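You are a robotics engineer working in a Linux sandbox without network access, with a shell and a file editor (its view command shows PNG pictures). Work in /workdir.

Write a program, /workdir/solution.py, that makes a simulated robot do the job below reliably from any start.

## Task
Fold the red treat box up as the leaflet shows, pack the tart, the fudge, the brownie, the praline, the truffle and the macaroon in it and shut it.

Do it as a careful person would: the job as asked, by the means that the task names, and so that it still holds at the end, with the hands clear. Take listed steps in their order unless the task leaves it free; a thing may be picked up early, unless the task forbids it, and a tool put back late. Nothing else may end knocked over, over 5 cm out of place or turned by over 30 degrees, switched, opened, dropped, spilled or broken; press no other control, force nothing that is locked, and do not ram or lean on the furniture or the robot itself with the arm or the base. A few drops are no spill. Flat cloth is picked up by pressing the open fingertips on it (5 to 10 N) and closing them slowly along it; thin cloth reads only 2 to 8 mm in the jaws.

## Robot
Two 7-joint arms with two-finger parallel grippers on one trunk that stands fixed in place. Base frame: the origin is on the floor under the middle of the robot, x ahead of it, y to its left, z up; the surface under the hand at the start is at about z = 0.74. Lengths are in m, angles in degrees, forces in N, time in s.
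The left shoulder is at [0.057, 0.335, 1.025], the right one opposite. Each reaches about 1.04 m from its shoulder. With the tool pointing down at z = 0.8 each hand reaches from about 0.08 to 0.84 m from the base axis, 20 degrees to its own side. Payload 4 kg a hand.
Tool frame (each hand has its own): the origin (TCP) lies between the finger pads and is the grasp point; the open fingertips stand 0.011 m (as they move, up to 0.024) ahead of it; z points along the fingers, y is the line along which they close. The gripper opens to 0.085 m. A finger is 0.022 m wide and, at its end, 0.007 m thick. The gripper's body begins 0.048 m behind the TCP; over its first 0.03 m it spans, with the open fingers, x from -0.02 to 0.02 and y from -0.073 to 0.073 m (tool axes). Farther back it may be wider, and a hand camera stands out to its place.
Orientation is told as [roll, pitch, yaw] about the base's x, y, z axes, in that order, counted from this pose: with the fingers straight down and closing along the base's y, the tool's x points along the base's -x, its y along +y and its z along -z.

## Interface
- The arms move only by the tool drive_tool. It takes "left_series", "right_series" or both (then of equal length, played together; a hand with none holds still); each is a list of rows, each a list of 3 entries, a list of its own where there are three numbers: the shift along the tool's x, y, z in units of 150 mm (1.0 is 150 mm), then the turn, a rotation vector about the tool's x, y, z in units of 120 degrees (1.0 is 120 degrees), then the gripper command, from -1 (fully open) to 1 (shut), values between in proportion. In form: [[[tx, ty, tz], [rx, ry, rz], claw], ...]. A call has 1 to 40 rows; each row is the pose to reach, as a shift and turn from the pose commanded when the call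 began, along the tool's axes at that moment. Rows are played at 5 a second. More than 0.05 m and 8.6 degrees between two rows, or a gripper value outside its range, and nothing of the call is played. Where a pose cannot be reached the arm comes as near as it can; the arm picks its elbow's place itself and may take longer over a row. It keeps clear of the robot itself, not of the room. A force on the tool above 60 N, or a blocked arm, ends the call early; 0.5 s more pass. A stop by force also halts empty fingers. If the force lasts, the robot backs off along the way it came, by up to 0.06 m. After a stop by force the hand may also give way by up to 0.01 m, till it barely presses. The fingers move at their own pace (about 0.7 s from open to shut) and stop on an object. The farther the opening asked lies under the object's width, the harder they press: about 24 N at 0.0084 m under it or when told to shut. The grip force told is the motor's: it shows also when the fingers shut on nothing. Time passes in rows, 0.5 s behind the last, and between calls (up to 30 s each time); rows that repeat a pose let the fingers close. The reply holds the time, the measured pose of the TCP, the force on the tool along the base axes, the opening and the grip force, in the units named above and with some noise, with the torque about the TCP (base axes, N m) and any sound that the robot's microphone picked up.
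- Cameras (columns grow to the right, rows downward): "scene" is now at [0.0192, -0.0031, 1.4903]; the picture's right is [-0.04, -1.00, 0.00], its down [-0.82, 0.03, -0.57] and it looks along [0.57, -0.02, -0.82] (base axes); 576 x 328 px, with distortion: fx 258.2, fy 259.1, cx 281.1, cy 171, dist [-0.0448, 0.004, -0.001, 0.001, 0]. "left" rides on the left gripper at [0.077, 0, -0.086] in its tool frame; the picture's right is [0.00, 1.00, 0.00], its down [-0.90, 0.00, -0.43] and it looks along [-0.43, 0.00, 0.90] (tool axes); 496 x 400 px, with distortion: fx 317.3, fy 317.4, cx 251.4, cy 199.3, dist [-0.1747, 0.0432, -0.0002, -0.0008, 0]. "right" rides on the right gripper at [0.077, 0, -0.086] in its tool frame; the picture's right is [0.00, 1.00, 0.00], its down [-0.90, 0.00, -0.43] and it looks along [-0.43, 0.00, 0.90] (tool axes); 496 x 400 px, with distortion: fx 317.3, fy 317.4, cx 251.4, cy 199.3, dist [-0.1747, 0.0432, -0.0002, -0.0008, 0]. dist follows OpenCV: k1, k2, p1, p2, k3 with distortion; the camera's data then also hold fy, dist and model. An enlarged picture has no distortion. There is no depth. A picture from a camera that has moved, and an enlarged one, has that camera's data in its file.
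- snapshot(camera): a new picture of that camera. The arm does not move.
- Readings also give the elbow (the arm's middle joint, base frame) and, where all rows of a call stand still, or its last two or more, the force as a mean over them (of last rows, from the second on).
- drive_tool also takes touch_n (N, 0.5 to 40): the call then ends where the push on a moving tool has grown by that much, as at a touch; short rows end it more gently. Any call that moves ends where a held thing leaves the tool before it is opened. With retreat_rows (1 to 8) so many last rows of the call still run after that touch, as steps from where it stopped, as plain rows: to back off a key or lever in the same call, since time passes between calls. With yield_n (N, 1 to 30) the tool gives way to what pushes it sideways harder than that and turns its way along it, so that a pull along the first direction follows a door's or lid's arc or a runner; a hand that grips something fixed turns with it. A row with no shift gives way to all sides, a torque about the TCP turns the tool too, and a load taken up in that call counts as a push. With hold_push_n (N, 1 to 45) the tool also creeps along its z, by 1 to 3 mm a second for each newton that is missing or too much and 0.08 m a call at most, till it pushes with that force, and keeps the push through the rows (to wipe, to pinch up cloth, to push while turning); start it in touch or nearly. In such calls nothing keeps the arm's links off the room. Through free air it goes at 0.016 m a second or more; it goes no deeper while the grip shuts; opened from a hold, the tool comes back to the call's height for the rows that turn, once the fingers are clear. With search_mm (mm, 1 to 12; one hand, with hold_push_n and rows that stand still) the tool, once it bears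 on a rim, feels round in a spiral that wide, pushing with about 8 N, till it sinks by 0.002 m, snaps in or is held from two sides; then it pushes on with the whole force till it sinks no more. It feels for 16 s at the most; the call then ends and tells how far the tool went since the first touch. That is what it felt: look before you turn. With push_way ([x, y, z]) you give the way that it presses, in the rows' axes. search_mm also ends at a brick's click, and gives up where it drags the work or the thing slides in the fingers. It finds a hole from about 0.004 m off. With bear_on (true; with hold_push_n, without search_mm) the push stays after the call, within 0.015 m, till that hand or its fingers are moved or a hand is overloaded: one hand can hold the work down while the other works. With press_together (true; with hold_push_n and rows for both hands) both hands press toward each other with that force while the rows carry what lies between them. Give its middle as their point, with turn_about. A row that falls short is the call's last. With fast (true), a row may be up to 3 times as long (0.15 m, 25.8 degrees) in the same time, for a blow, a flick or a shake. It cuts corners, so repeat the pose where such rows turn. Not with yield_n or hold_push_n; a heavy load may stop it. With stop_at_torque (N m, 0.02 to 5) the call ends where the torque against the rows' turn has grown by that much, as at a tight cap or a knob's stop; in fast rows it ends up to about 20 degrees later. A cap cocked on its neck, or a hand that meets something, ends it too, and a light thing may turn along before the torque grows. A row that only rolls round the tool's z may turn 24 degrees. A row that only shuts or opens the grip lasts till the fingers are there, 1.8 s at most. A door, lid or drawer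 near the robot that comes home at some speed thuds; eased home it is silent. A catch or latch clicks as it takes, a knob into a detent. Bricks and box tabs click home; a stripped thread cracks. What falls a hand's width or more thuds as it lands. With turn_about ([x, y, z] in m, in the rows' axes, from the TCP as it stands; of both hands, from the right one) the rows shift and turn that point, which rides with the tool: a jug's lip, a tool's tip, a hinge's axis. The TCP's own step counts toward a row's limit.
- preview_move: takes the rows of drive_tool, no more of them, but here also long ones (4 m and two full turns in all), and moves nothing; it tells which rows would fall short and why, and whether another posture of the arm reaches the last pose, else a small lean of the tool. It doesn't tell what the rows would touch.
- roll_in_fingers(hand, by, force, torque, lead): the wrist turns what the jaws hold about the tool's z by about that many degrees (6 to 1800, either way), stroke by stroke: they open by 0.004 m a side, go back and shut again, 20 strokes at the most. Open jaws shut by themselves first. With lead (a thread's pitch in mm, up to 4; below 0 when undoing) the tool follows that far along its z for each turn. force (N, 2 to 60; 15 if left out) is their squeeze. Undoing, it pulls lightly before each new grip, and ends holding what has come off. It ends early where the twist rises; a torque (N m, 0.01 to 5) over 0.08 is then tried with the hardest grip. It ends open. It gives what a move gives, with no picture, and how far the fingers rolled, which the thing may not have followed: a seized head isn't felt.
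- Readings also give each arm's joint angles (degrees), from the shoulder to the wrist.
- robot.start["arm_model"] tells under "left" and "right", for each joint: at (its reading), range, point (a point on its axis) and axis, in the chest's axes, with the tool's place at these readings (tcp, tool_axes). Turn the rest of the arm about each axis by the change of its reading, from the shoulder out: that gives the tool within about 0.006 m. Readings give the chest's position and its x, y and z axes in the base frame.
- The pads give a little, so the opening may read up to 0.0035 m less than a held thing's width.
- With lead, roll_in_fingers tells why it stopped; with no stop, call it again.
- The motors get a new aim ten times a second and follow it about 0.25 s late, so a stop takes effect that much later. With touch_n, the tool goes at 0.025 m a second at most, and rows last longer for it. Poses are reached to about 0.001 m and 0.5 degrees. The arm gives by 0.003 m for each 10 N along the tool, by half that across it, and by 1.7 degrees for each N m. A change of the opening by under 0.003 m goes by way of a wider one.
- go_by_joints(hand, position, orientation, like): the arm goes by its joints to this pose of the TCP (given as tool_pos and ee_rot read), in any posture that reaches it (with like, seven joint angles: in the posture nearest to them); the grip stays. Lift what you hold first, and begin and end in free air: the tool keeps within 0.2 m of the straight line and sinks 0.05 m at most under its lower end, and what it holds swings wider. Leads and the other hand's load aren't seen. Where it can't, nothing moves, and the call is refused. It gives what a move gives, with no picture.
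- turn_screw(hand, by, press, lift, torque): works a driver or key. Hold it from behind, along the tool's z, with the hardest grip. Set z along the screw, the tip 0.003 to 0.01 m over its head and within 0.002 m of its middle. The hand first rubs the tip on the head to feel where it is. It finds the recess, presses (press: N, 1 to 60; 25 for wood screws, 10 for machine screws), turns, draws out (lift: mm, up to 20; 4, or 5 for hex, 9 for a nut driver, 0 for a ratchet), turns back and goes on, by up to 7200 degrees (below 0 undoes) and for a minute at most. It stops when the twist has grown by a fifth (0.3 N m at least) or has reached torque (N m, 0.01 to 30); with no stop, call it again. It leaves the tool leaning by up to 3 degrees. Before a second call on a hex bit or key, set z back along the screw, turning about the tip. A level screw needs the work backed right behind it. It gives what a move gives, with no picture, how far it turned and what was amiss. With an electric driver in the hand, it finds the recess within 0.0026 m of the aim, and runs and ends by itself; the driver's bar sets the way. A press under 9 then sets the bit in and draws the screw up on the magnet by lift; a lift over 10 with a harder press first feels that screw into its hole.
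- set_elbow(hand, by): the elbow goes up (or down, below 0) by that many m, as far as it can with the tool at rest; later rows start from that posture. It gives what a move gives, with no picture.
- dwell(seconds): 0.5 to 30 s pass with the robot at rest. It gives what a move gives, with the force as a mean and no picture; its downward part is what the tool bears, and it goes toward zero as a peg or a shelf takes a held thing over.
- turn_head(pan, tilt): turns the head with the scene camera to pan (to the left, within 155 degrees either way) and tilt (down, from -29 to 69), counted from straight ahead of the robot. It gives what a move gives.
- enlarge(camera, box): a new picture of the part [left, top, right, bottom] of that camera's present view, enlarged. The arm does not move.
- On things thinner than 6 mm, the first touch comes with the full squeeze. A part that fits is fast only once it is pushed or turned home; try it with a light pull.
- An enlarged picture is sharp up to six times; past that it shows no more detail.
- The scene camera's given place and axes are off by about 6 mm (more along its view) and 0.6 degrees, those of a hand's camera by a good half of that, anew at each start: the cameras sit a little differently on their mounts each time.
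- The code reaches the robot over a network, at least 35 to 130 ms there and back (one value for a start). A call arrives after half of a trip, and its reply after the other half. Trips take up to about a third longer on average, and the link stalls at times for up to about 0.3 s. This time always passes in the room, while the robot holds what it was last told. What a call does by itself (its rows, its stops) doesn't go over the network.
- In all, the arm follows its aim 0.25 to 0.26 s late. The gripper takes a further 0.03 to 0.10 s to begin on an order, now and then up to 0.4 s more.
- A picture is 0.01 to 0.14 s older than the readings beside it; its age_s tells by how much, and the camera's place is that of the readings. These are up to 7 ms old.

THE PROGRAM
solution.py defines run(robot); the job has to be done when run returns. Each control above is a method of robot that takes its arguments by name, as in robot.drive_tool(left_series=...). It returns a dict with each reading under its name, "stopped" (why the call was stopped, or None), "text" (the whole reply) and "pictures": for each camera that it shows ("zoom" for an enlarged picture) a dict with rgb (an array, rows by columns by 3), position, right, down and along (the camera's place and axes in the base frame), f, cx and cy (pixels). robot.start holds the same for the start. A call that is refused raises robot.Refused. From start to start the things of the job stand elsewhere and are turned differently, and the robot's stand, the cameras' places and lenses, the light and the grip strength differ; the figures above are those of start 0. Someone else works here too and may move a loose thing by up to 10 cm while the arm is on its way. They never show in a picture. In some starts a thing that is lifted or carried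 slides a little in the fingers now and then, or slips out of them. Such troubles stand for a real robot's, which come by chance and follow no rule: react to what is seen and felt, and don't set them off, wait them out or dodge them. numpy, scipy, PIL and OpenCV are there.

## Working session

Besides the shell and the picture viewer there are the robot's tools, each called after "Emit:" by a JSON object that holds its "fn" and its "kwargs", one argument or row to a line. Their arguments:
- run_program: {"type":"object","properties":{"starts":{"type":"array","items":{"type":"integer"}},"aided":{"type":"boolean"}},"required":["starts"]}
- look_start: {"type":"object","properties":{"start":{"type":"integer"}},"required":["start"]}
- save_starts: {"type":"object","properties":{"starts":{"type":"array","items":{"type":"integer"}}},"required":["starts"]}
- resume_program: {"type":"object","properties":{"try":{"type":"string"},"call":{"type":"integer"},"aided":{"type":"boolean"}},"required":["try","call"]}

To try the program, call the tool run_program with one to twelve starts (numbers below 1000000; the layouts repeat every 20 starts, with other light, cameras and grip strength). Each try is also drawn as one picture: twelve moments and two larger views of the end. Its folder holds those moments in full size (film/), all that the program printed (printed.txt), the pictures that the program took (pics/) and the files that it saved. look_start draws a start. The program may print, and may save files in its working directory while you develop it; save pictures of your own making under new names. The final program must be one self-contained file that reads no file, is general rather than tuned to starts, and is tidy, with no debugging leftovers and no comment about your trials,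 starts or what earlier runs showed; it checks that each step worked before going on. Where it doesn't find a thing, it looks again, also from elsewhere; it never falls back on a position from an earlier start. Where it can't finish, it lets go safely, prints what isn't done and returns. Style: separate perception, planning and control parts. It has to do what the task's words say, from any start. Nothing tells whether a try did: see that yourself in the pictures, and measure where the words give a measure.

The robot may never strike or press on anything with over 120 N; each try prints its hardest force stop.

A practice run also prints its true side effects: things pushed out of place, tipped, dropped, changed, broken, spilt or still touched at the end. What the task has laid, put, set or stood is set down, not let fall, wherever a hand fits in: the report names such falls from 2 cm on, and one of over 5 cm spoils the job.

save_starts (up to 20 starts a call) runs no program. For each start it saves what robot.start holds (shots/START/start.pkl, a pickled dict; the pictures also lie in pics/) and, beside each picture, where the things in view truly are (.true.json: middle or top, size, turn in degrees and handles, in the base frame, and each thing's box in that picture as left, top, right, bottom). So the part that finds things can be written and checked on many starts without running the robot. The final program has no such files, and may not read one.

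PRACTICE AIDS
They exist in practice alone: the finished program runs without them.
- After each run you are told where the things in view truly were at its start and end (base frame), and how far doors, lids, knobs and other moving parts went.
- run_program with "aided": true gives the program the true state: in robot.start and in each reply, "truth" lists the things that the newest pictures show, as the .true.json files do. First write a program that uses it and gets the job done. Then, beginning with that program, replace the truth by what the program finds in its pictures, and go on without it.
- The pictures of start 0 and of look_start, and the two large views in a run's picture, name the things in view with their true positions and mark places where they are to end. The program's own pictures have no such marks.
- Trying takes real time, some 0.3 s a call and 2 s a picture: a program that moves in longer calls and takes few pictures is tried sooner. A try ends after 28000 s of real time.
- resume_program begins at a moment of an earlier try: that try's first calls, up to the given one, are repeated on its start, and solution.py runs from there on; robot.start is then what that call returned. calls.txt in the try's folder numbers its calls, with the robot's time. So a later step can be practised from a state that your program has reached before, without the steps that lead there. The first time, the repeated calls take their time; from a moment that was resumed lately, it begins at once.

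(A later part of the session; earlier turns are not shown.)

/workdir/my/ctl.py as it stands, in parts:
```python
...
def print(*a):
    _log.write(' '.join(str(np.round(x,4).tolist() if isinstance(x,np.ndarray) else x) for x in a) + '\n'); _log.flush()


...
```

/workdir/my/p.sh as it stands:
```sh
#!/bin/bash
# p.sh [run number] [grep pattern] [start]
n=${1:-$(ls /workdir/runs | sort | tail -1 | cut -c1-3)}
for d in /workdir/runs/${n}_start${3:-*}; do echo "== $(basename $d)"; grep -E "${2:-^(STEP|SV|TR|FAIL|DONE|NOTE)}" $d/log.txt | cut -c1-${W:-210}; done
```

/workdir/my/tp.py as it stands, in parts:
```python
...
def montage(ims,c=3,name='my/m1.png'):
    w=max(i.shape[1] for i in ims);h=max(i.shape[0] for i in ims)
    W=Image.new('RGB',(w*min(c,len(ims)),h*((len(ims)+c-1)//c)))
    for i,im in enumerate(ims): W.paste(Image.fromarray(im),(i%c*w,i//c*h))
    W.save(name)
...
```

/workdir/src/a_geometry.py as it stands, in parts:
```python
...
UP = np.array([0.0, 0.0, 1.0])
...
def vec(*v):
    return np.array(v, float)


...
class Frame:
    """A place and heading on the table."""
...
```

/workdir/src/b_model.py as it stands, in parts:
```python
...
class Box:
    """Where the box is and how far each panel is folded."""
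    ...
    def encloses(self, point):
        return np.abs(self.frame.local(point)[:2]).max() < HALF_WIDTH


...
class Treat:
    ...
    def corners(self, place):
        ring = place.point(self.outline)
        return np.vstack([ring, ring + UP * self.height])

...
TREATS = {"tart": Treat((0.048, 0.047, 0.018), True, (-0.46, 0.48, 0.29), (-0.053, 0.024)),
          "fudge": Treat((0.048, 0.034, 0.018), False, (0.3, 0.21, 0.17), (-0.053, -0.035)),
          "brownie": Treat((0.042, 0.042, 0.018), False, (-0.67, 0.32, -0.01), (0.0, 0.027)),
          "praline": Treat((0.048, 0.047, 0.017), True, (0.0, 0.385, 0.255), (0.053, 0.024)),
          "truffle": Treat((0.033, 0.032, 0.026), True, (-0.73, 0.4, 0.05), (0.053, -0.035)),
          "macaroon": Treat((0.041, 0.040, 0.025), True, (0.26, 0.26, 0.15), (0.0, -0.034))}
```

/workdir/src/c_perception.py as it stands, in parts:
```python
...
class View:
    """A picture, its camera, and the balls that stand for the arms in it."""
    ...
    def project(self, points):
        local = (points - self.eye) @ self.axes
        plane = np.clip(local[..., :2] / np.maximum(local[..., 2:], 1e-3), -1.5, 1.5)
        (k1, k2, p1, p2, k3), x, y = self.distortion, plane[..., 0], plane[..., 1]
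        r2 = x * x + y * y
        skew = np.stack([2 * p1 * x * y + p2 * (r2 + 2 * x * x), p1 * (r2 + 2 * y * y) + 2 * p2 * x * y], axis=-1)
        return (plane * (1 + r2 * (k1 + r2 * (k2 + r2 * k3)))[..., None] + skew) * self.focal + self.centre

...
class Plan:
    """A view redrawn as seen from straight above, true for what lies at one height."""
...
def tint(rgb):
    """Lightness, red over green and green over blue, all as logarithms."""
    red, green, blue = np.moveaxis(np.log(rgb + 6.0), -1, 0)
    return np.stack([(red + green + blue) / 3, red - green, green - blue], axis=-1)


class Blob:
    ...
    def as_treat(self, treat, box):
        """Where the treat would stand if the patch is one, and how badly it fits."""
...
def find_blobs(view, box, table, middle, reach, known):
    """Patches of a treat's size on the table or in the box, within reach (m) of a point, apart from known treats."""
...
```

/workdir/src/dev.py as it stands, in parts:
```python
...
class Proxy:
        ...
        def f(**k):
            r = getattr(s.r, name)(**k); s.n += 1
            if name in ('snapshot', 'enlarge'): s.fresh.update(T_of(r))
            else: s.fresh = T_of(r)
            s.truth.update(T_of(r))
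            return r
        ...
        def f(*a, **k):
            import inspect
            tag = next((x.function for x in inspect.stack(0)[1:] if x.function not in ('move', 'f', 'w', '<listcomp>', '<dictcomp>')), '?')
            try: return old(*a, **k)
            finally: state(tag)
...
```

Emit:
{"fn": "resume_program", "kwargs": {
  "try": "043_start17",
  "call": 230,
  "aided": true
}}

```text
start 17: the program ran to its end; ended at 424 s after 68 calls; force stops 0; side effects: none; picture: runs/044_start17/film.png
truly, at the start (base frame, m): red treat box middle [0.527, -0.206, 0.741], turned -180.0 degrees; tart middle [0.404, 0.087, 0.749], turned 153.0 degrees; red treat box inside top [0.527, -0.208, 0.743], turned -180.0 degrees; fudge middle [0.56, 0.177, 0.749], turned -145.0 degrees; brownie middle [0.401, 0.225, 0.749], turned -163.0 degrees; praline middle [0.539, 0.277, 0.748], turned 130.0 degrees; truffle middle [0.619, 0.058, 0.753], turned -115.0 degrees; macaroon middle [0.625, 0.31, 0.752], turned 7.0 degrees; red treat box front wall middle [0.527, -0.082, 0.741], turned to -0.0 degrees (shut 90.0, open 0.0); red treat box wall top middle [0.527, -0.051, 0.741], turned to -0.0 degrees (shut 90.0, open 0.0); red treat box right side middle [0.408, -0.207, 0.741], turned to 0.0 degrees (shut 90.0, open 0.0); red treat box right front ear middle [0.408, -0.084, 0.741], turned to -0.0 degrees (shut 90.0, open 0.0); red treat box left side middle [0.647, -0.206, 0.741], turned to 0.0 degrees (shut 90.0, open 0.0); red treat box inner wall middle [0.526, -0.021, 0.741], turned to -0.0 degrees (shut 90.0, open 0.0); red treat box left front ear middle [0.646, -0.083, 0.741], turned to -0.0 degrees (shut 90.0, open 0.0);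 red treat box back wall middle [0.528, -0.331, 0.741], turned to -0.0 degrees (shut 90.0, open 0.0)
truly, at the end (base frame, m): red treat box middle [0.497, -0.068, 0.741], turned -180.0 degrees; tart middle [0.448, -0.046, 0.752], turned -179.0 degrees; red treat box inside top [0.497, -0.07, 0.743], turned -180.0 degrees; fudge middle [0.56, 0.177, 0.749], turned -145.0 degrees; brownie middle [0.401, 0.225, 0.749], turned -163.0 degrees; praline middle [0.539, 0.277, 0.748], turned 130.0 degrees; truffle middle [0.619, 0.058, 0.753], turned -115.0 degrees; macaroon middle [0.625, 0.31, 0.752], turned 7.0 degrees; red treat box lid flap middle [0.497, -0.363, 0.884], turned to 77.6 degrees (shut 90.0, open 0.0); red treat box wall top middle [0.497, 0.025, 0.797], turned to 78.0 degrees (shut 90.0, open 0.0); red treat box front wall middle [0.497, 0.029, 0.769], turned to 89.6 degrees (shut 90.0, open 0.0); red treat box lid middle [0.497, -0.291, 0.816], turned to -0.8 degrees (shut 90.0, open 0.0); red treat box inner wall middle [0.497, 0.021, 0.771], turned to 101.1 degrees (shut 90.0, open 0.0); red treat box left lid wing middle [0.586, -0.283, 0.837], turned to 84.1 degrees (shut 90.0, open 0.0); red treat box right lid wing middle [0.408, -0.283, 0.837], turned to 84.6 degrees (shut 90.0, open 0.0); red treat box left side middle [0.589, -0.068, 0.769], turned to 88.6 degrees (shut 90.0, open 0.0)
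truly, parts that move: red treat box front wall turns from 90 (shut) to 0 (open) degrees: -0 at the start, -0 to 89.6 on the way, 89.6 at the end; red treat box wall top turns from 90 (shut) to 0 (open) degrees: -0 at the start, -0 to 78.2 on the way, 78 at the end; red treat box right side turns from 90 (shut) to 0 (open) degrees: 0 at the start, 0 to 88.8 on the way, 88.6 at the end; red treat box right front ear turns from 90 (shut) to 0 (open) degrees: -0 at the start, -0 to 89.7 on the way, 89.7 at the end; red treat box left side turns from 90 (shut) to 0 (open) degrees: 0 at the start, 0 to 88.7 on the way, 88.6 at the end; red treat box inner wall turns from 90 (shut) to 0 (open) degrees: -0 at the start, -0 to 101.1 on the way, 101.1 at the end; red treat box left front ear turns from 90 (shut) to 0 (open) degrees: -0 at the start, -0 to 89.6 on the way, 89.6 at the end; red treat box back wall turns from 90 (shut) to 0 (open) degrees: -0 at the start, -0.1 to 31.2 on the way, 31.2 at the end
```

```bash
cd /workdir; my/p.sh 044 . | sed -E 's/\| .*box\(/box(/' | cut -c1-190 | head -60
```

```text
== 044_start17
STEP pack #231 t356 at 497,-69,740 0.1 J 18,44,-26,86,9,44,-42 -46,52,-18,85,-16,66,-48
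  look_from #232 t359 L(-96,357,252)F(-0,-0,-0)w85 R(1,-389,60)F(-1,0,0) box(-0,1,-0)
TR1 #235 scene tart=True err tart(3,-1) fudg(0,-2,-3) brow(0,-2,9) pral(-3,-4) truf(-4,-4) maca(-6,-6) true(-93,156,9) cpu 0.3
  approach #236 t362 L(-91,155,89)F(1,-1,0)w85 R(1,-389,60)F(-0,1,0) box(-0,1,-0)
SV2 #237 moved(0,-0,0.0) err(-0,1,-0.1) bw=30? fbe=84? ffe=90 fs=89? fwg=84? flap=79 fw=91 iw=104/101 nbe=83? nfe=91 ns=88 nwg=84? wt=83/78 ag 0.89/309 pics 1 cpu 0.4
TR3 #238 left tart=True err tart(-4,2) true(-93,156,9) cpu 0.0
NOTE pick pitch 0 yaw -30 gap 12 at (400,89) slot (-53,24,0)
  pick #239 t364 L(-97,158,73)F(-0,-1,0)w61 R(1,-389,60)F(-0,-1,0) box(-0,1,-0)
  touch #240 t368 L(-96,158,3)F(0,-1,-0)w61 R(1,-389,60)F(0,-0,0) box(-0,1,-0)
  pick #241 t369 L(-96,158,3)F(-0,2,-0)w43 R(1,-389,60)F(-0,-0,-0) box(-0,1,-0)
  put #242 t372 L(-55,24,76)F(1,0,-1)w43 R(1,-389,60)F(-0,-0,0) box(-0,1,-0)
  touch #243 t376 L(-53,23,3)F(0,0,-0)w43 R(1,-389,60)F(0,0,1) box(-0,1,-0) stopped in row 2 (left hand): the force on the tool changed by as much as was 
  put #244 t377 L(-53,23,5)F(1,-0,-0)w54 R(1,-389,60)F(0,-0,-0) box(-0,1,-0)
  look_from #245 t379 L(2,1,135)F(0,1,1)w85 R(1,-389,60)F(1,1,0) box(-0,1,-0)
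TR4 #246 left tart=True err tart(-4,0) true(-49,23,12) cpu 0.0
  approach #247 t382 L(62,245,90)F(-0,-1,0)w85 R(1,-388,60)F(0,-0,-0) box(-0,1,-0)
SV5 #248 moved(-0,-0,0.0) err(-0,1,-0.1) bw=30? fbe=84? ffe=90 fs=89? fwg=84 flap=79 fw=91 iw=104/101 nbe=83? nfe=91 ns=88? nwg=84? wt=83/78 ag 0.89/327 pics 1 cpu 0.3
TR6 #249 left fudge=False err pral(1,-2) truf(-0,-0) true(63,246,9) cpu 0.0
  look_from #250 t385 L(-99,358,250)F(-1,1,-0)w85 R(1,-389,60)F(1,1,0) box(-0,1,-0)
TR7 #253 scene fudge=True err fudg(0,-2,-3) brow(0,-2,5) pral(-3,-4) truf(-4,-4) maca(-6,-6) true(63,246,9) cpu 0.3
  approach #254 t389 L(64,245,90)F(0,0,-2)w85 R(1,-389,60)F(0,0,-1) box(-0,1,-0)
SV8 #255 moved(-0,0,-0.0) err(-0,1,-0.1) bw=30? fbe=84? ffe=90 fs=89? fwg=84 flap=79 fw=91 iw=104/101 nbe=83? nfe=91? ns=88? nwg=84 wt=83/78 ag 0.89/327 pics 1 cpu 0.3
TR9 #256 left fudge=False err pral(0,-2) truf(-1,0) true(63,246,9) cpu 0.0
  look_from #257 t392 L(-98,358,249)F(0,1,-0)w85 R(1,-389,60)F(0,1,-1) box(-0,1,-0)
TR10 #260 scene fudge=True err fudg(0,-2,-3) brow(0,-2,9) pral(-3,-4) truf(-4,-3) maca(-6,-5) true(63,246,9) cpu 0.3
  approach #261 t394 L(64,243,90)F(-0,1,0)w85 R(1,-389,60)F(-0,0,1) box(-0,1,-0)
SV11 #262 moved(0,-0,0.0) err(-0,1,-0.1) bw=30? fbe=84? ffe=90 fs=89? fwg=84 flap=79 fw=91 iw=103/101 nbe=83? nfe=91 ns=88? nwg=84? wt=83/78 ag 0.89/328 pics 1 cpu 0.4
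TR12 #263 left fudge=False err pral(1,-2) truf(-1,0) true(63,246,9) cpu 0.0
  look_from #264 t397 L(-97,359,252)F(0,1,-0)w85 R(1,-389,60)F(-0,0,-0) box(-0,1,-0)
TR13 #267 scene fudge=True err fudg(0,-2,-3) brow(0,-2,9) pral(-3,-4) truf(-4,-4) maca(-6,-6) true(63,246,9) cpu 0.3
  approach #268 t400 L(64,245,89)F(1,0,1)w85 R(1,-389,60)F(0,1,-0) box(-0,1,-0)
SV14 #269 moved(-0,-0,-0.0) err(-0,1,-0.1) bw=30? fbe=85? ffe=90 fs=89? fwg=84 flap=79 fw=91 iw=103/101 nbe=83? nfe=91? ns=88? nwg=84 wt=83/78 ag 0.89/327 pics 1 cpu 0.3
TR15 #270 left fudge=False err pral(1,-2) truf(-1,0) true(63,246,9) cpu 0.0
  look_from #271 t402 L(-99,356,250)F(-1,-0,1)w85 R(1,-389,60)F(-1,-0,0) box(-0,1,-0)
TR16 #274 scene fudge=True err fudg(0,-2,-3) brow(0,-2,7) pral(-3,-4) truf(-4,-4) maca(-6,-6) true(63,246,9) cpu 0.3
  approach #275 t405 L(65,246,89)F(-0,-0,0)w85 R(1,-389,60)F(0,0,1) box(-0,1,-0)
SV17 #276 moved(-0,0,-0.0) err(-0,1,-0.1) bw=30? fbe=84? ffe=90 fs=89? fwg=84 flap=79 fw=91 iw=103/101 nbe=83? nfe=91? ns=88? nwg=84 wt=83/78 ag 0.89/328 pics 1 cpu 0.3
TR18 #277 left fudge=False err pral(1,-2) truf(-0,0) true(63,246,9) cpu 0.0
  look_from #278 t409 L(-97,358,251)F(-0,1,0)w85 R(1,-389,60)F(-0,-0,0) box(-0,1,-0)
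TR19 #281 scene fudge=True err fudg(0,-2,-3) brow(0,-2,9) pral(-3,-4) truf(-3,-3) maca(-6,-5) true(63,246,9) cpu 0.3
  approach #282 t412 L(63,246,89)F(-0,-0,-1)w85 R(1,-389,60)F(-0,-0,-0) box(-0,1,-0)
SV20 #283 moved(0,0,0.0) err(-0,1,-0.1) bw=30? fbe=84? ffe=90 fs=89? fwg=84 flap=79 fw=91 iw=104/101 nbe=83? nfe=91? ns=88? nwg=84 wt=83/78 ag 0.89/327 pics 1 cpu 0.3
TR21 #284 left fudge=False err pral(1,-2) truf(-1,0) true(63,246,9) cpu 0.0
  look_from #285 t415 L(-98,357,251)F(0,-0,-0)w85 R(1,-389,60)F(1,-0,0) box(-0,1,-0)
TR22 #288 scene fudge=True err fudg(0,-2,-3) brow(0,-2,9) pral(-3,-4) truf(-4,-3) maca(-6,-5) true(63,246,9) cpu 0.3
  approach #289 t418 L(64,245,90)F(1,0,-1)w85 R(1,-389,60)F(-0,-0,-0) box(-0,1,-0)
SV23 #290 moved(-0,-0,0.0) err(-0,1,-0.1) bw=30? fbe=85? ffe=90 fs=89? fwg=84 flap=79 fw=91 iw=104/101 nbe=83? nfe=91? ns=88? nwg=84 wt=83/78 ag 0.89/327 pics 1 cpu 0.3
TR24 #291 left fudge=False err pral(1,-2) truf(-1,0) true(63,246,9) cpu 0.0
  look_from #292 t420 L(-97,358,250)F(-0,-0,0)w85 R(1,-389,60)F(1,-1,-0) box(-0,1,-0)
TR25 #295 scene fudge=True err fudg(0,-2,-7) brow(0,-2,9) pral(-3,-4) truf(-4,-4) maca(-6,-5) true(63,246,9) cpu 0.3
  approach #296 t423 L(63,245,91)F(1,0,-0)w85 R(1,-389,60)F(-0,0,-0) box(-0,1,-0)
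SV26 #297 moved(0,0,0.0) err(-0,1,-0.1) bw=30? fbe=84? ffe=90 fs=89? fwg=84 flap=79 fw=91 iw=104/101 nbe=83? nfe=91? ns=88? nwg=84 wt=83/78 ag 0.89/327 pics 1 cpu 0.3
TR27 #298 left fudge=False err pral(1,-2) truf(-1,-0) true(63,246,9) cpu 0.0
FAIL Failure('the fudge does not get into the box') pack_treat:1444 <- pack:1448 <- dev_run:1582 J 7,42,-17,86,14,53,-56 -46,52,-18,85,-16,66,-48
```

```bash
cd /workdir && cat > my/t9.py <<'E'
__name__='x'
exec(open('my/tp.py').read())
np.set_printoptions(suppress=True,linewidth=200)
class TB(Table):
    def __init__(s,top):
        s.top=top; s.plan=Plan.__new__(Plan); s.plan.low=vec(.1,-.95); s.plan.pixel=.005
def load(f):
    d=pickle.load(open(f,'rb')); v=View(*d['view']); box=Box(Frame(*d['box'][:2]),d['box'][2])
    before={n:p and Frame(*p) for n,p in d['before'].items()}
    known={n:p for n,p in before.items() if p and box.encloses(p.origin) and n!=d['sought']}
    return d,v,box,before,known
def show(f):
    d,v,box,before,known=load(f)
    blobs=find_blobs(v,box,TB(d['top']),d['middle'],d['reach'],known)
    im=v.picture['rgb'].copy()
    for b in blobs:
        cs=cv2.findContours(b.mask.astype(np.uint8),0,1)[0][0][:,0]
        cv2.polylines(im,[np.round(v.project(b.plan.points[cs[:,1],cs[:,0]])).astype(np.int32)],True,(0,255,255),1)
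        print(f[-8:],np.round(b.middle[:2],3),b.tint.round(2),{n[:4]:round(b.as_treat(t,box)[1],1) for n,t in TREATS.items()})
    for n,t in TREATS.items():
        if n in d['truth']:
            T=d['truth'][n]; c=t.corners(Frame(vec(*T['centre'])-UP*t.height/2,T['yaw']))
            cv2.polylines(im,[cv2.convexHull(np.round(v.project(c)).astype(np.int32))],True,(255,0,255),1)
    for *m,r in v.arms:
        q=(np.array(m)-v.eye)@v.axes
        if q[2]>.02: cv2.circle(im,tuple(int(x) for x in v.project(np.array(m))),int(r/q[2]*v.focal[0]),(0,0,255),1)
    return im
if len(sys.argv)>2 and sys.argv[0].endswith('t9.py'):
    montage([show(f'runs/{sys.argv[1]}/tr{int(k):02d}.pkl') for k in sys.argv[2:]],2)
E
python3 my/t9.py 044_start17 1 3 4 6
```

```text
tr01.pkl [0.4   0.222] [-0.64  0.33 -0.04] {'tart': np.float64(4.5), 'fudg': np.float64(5.6), 'brow': np.float64(1.5), 'pral': np.float64(4.7), 'truf': np.float64(2.9), 'maca': np.float64(4.9)}
tr01.pkl [0.406 0.086] [-0.42  0.52  0.31] {'tart': np.float64(1.2), 'fudg': np.float64(6.0), 'brow': np.float64(4.7), 'pral': np.float64(3.0), 'truf': np.float64(5.0), 'maca': np.float64(5.3)}
tr01.pkl [0.534 0.272] [-0.03  0.39  0.26] {'tart': np.float64(3.0), 'fudg': np.float64(3.9), 'brow': np.float64(4.7), 'pral': np.float64(1.0), 'truf': np.float64(4.9), 'maca': np.float64(3.2)}
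tr01.pkl [0.559 0.175] [0.28 0.2  0.15] {'tart': np.float64(6.1), 'fudg': np.float64(1.2), 'brow': np.float64(5.6), 'pral': np.float64(4.0), 'truf': np.float64(6.3), 'maca': np.float64(1.7)}
tr01.pkl [0.617 0.054] [-0.89  0.45  0.06] {'tart': np.float64(5.3), 'fudg': np.float64(8.3), 'brow': np.float64(4.6), 'pral': np.float64(6.6), 'truf': np.float64(2.7), 'maca': np.float64(7.6)}
tr01.pkl [0.62  0.305] [0.26 0.26 0.15] {'tart': np.float64(6.2), 'fudg': np.float64(2.6), 'brow': np.float64(6.1), 'pral': np.float64(4.1), 'truf': np.float64(5.5), 'maca': np.float64(1.6)}
tr03.pkl [0.401 0.088] [-0.68  0.54  0.28] {'tart': np.float64(1.9), 'fudg': np.float64(7.0), 'brow': np.float64(4.7), 'pral': np.float64(4.0), 'truf': np.float64(4.6), 'maca': np.float64(6.2)}
tr04.pkl [ 0.443 -0.046] [-0.44  0.46  0.14] {'tart': np.float64(1.9), 'fudg': np.float64(5.4), 'brow': np.float64(3.3), 'pral': np.float64(2.8), 'truf': np.float64(3.7), 'maca': np.float64(4.7)}
tr06.pkl [0.541 0.274] [-0.18  0.37  0.29] {'tart': np.float64(3.0), 'fudg': np.float64(4.3), 'brow': np.float64(4.6), 'pral': np.float64(1.9), 'truf': np.float64(4.5), 'maca': np.float64(3.5)}
tr06.pkl [0.619 0.056] [-0.82  0.35  0.  ] {'tart': np.float64(6.4), 'fudg': np.float64(7.9), 'brow': np.float64(3.9), 'pral': np.float64(7.0), 'truf': np.float64(2.8), 'maca': np.float64(7.5)}
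```

View /workdir/my/m1.png

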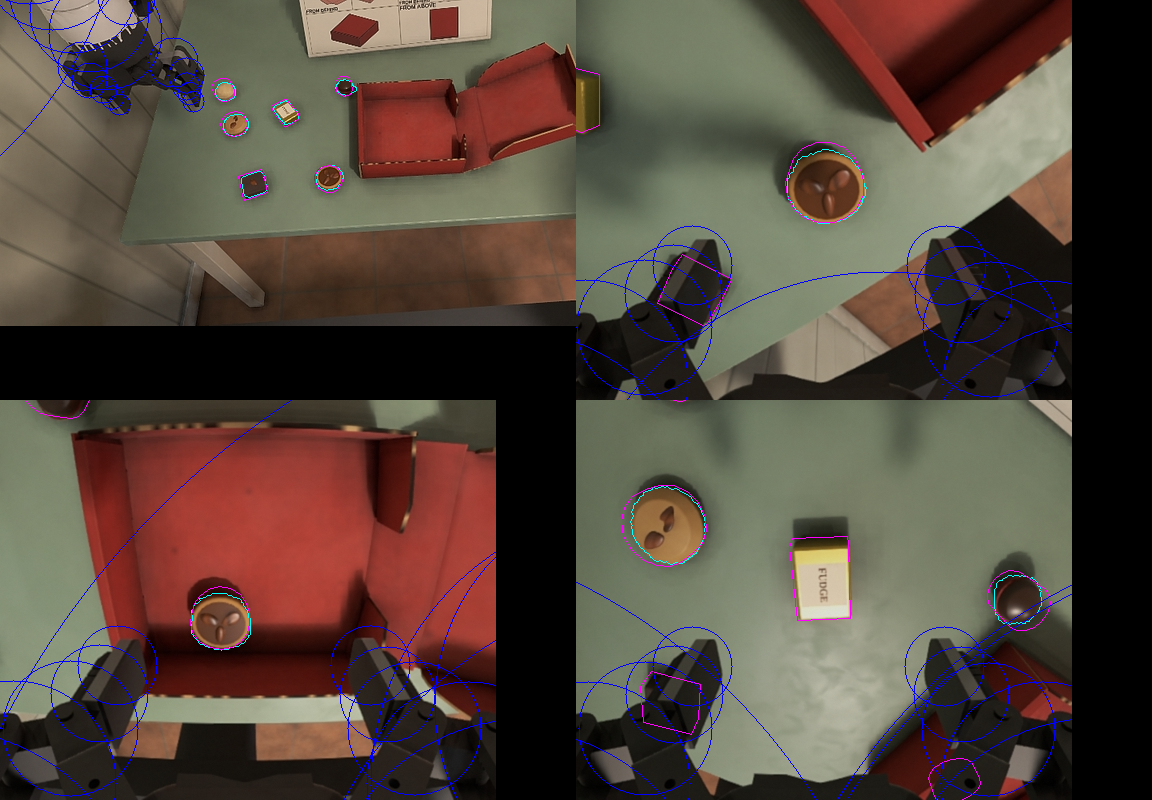

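```bash
cd /workdir && cat > my/t10.py <<'E'
import sys; sys.argv=sys.argv[:1]
exec(open('my/t9.py').read())
d,v,box,before,known=load('runs/044_start17/tr06.pkl')
t=tint(v.rgb); print(np.median(t[20:100,200:300].reshape(-1,3),0))
for r in (130,142,150,160,185,210,222,230,250,280,320): print(r,t[r,235].round(2),t[r,265].round(2),v.rgb[r,235].round())
g=t[...,1]-np.median(t[20:100,200:300,1]); b=t[...,2]-np.median(t[20:100,200:300,2])
f=lambda a,s: np.repeat(np.clip(128+a*s,0,255).astype(np.uint8)[...,None],3,2)
montage([f(g,400),f(b,400),f((g>.14)-.5,250),f((g+.5*b>.16)-.5,250)],2)
E
python3 my/t10.py
```

```text
[ 4.799178   -0.06593108  0.20391893]
130 [ 3.7  -0.02  0.27] [ 3.9  -0.01  0.24] [38. 39. 28.]
142 [3.6  0.17 0.77] [3.68 0.16 0.81] [47. 39. 15.]
150 [4.88 0.15 0.68] [5.19 0.08 0.53] [177. 152.  74.]
160 [5.2  0.06 0.52] [5.24 0.05 0.46] [219. 206. 120.]
185 [5.29 0.08 0.14] [5.3  0.08 0.14] [213. 197. 171.]
210 [ 5.39 -0.01  0.1 ] [ 5.4  -0.01  0.07] [221. 222. 201.]
222 [4.94 0.01 0.17] [5.01 0.01 0.14] [143. 141. 118.]
230 [ 5.05 -0.01  0.13] [ 5.02 -0.01  0.13] [155. 157. 138.]
250 [ 5.08 -0.02  0.12] [ 5.09 -0.01  0.12] [159. 162. 143.]
280 [ 5.14 -0.01  0.11] [ 5.13 -0.01  0.11] [169. 171. 153.]
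320 [ 5.09 -0.01  0.12] [ 5.18 -0.    0.1 ] [163. 165. 145.]
```

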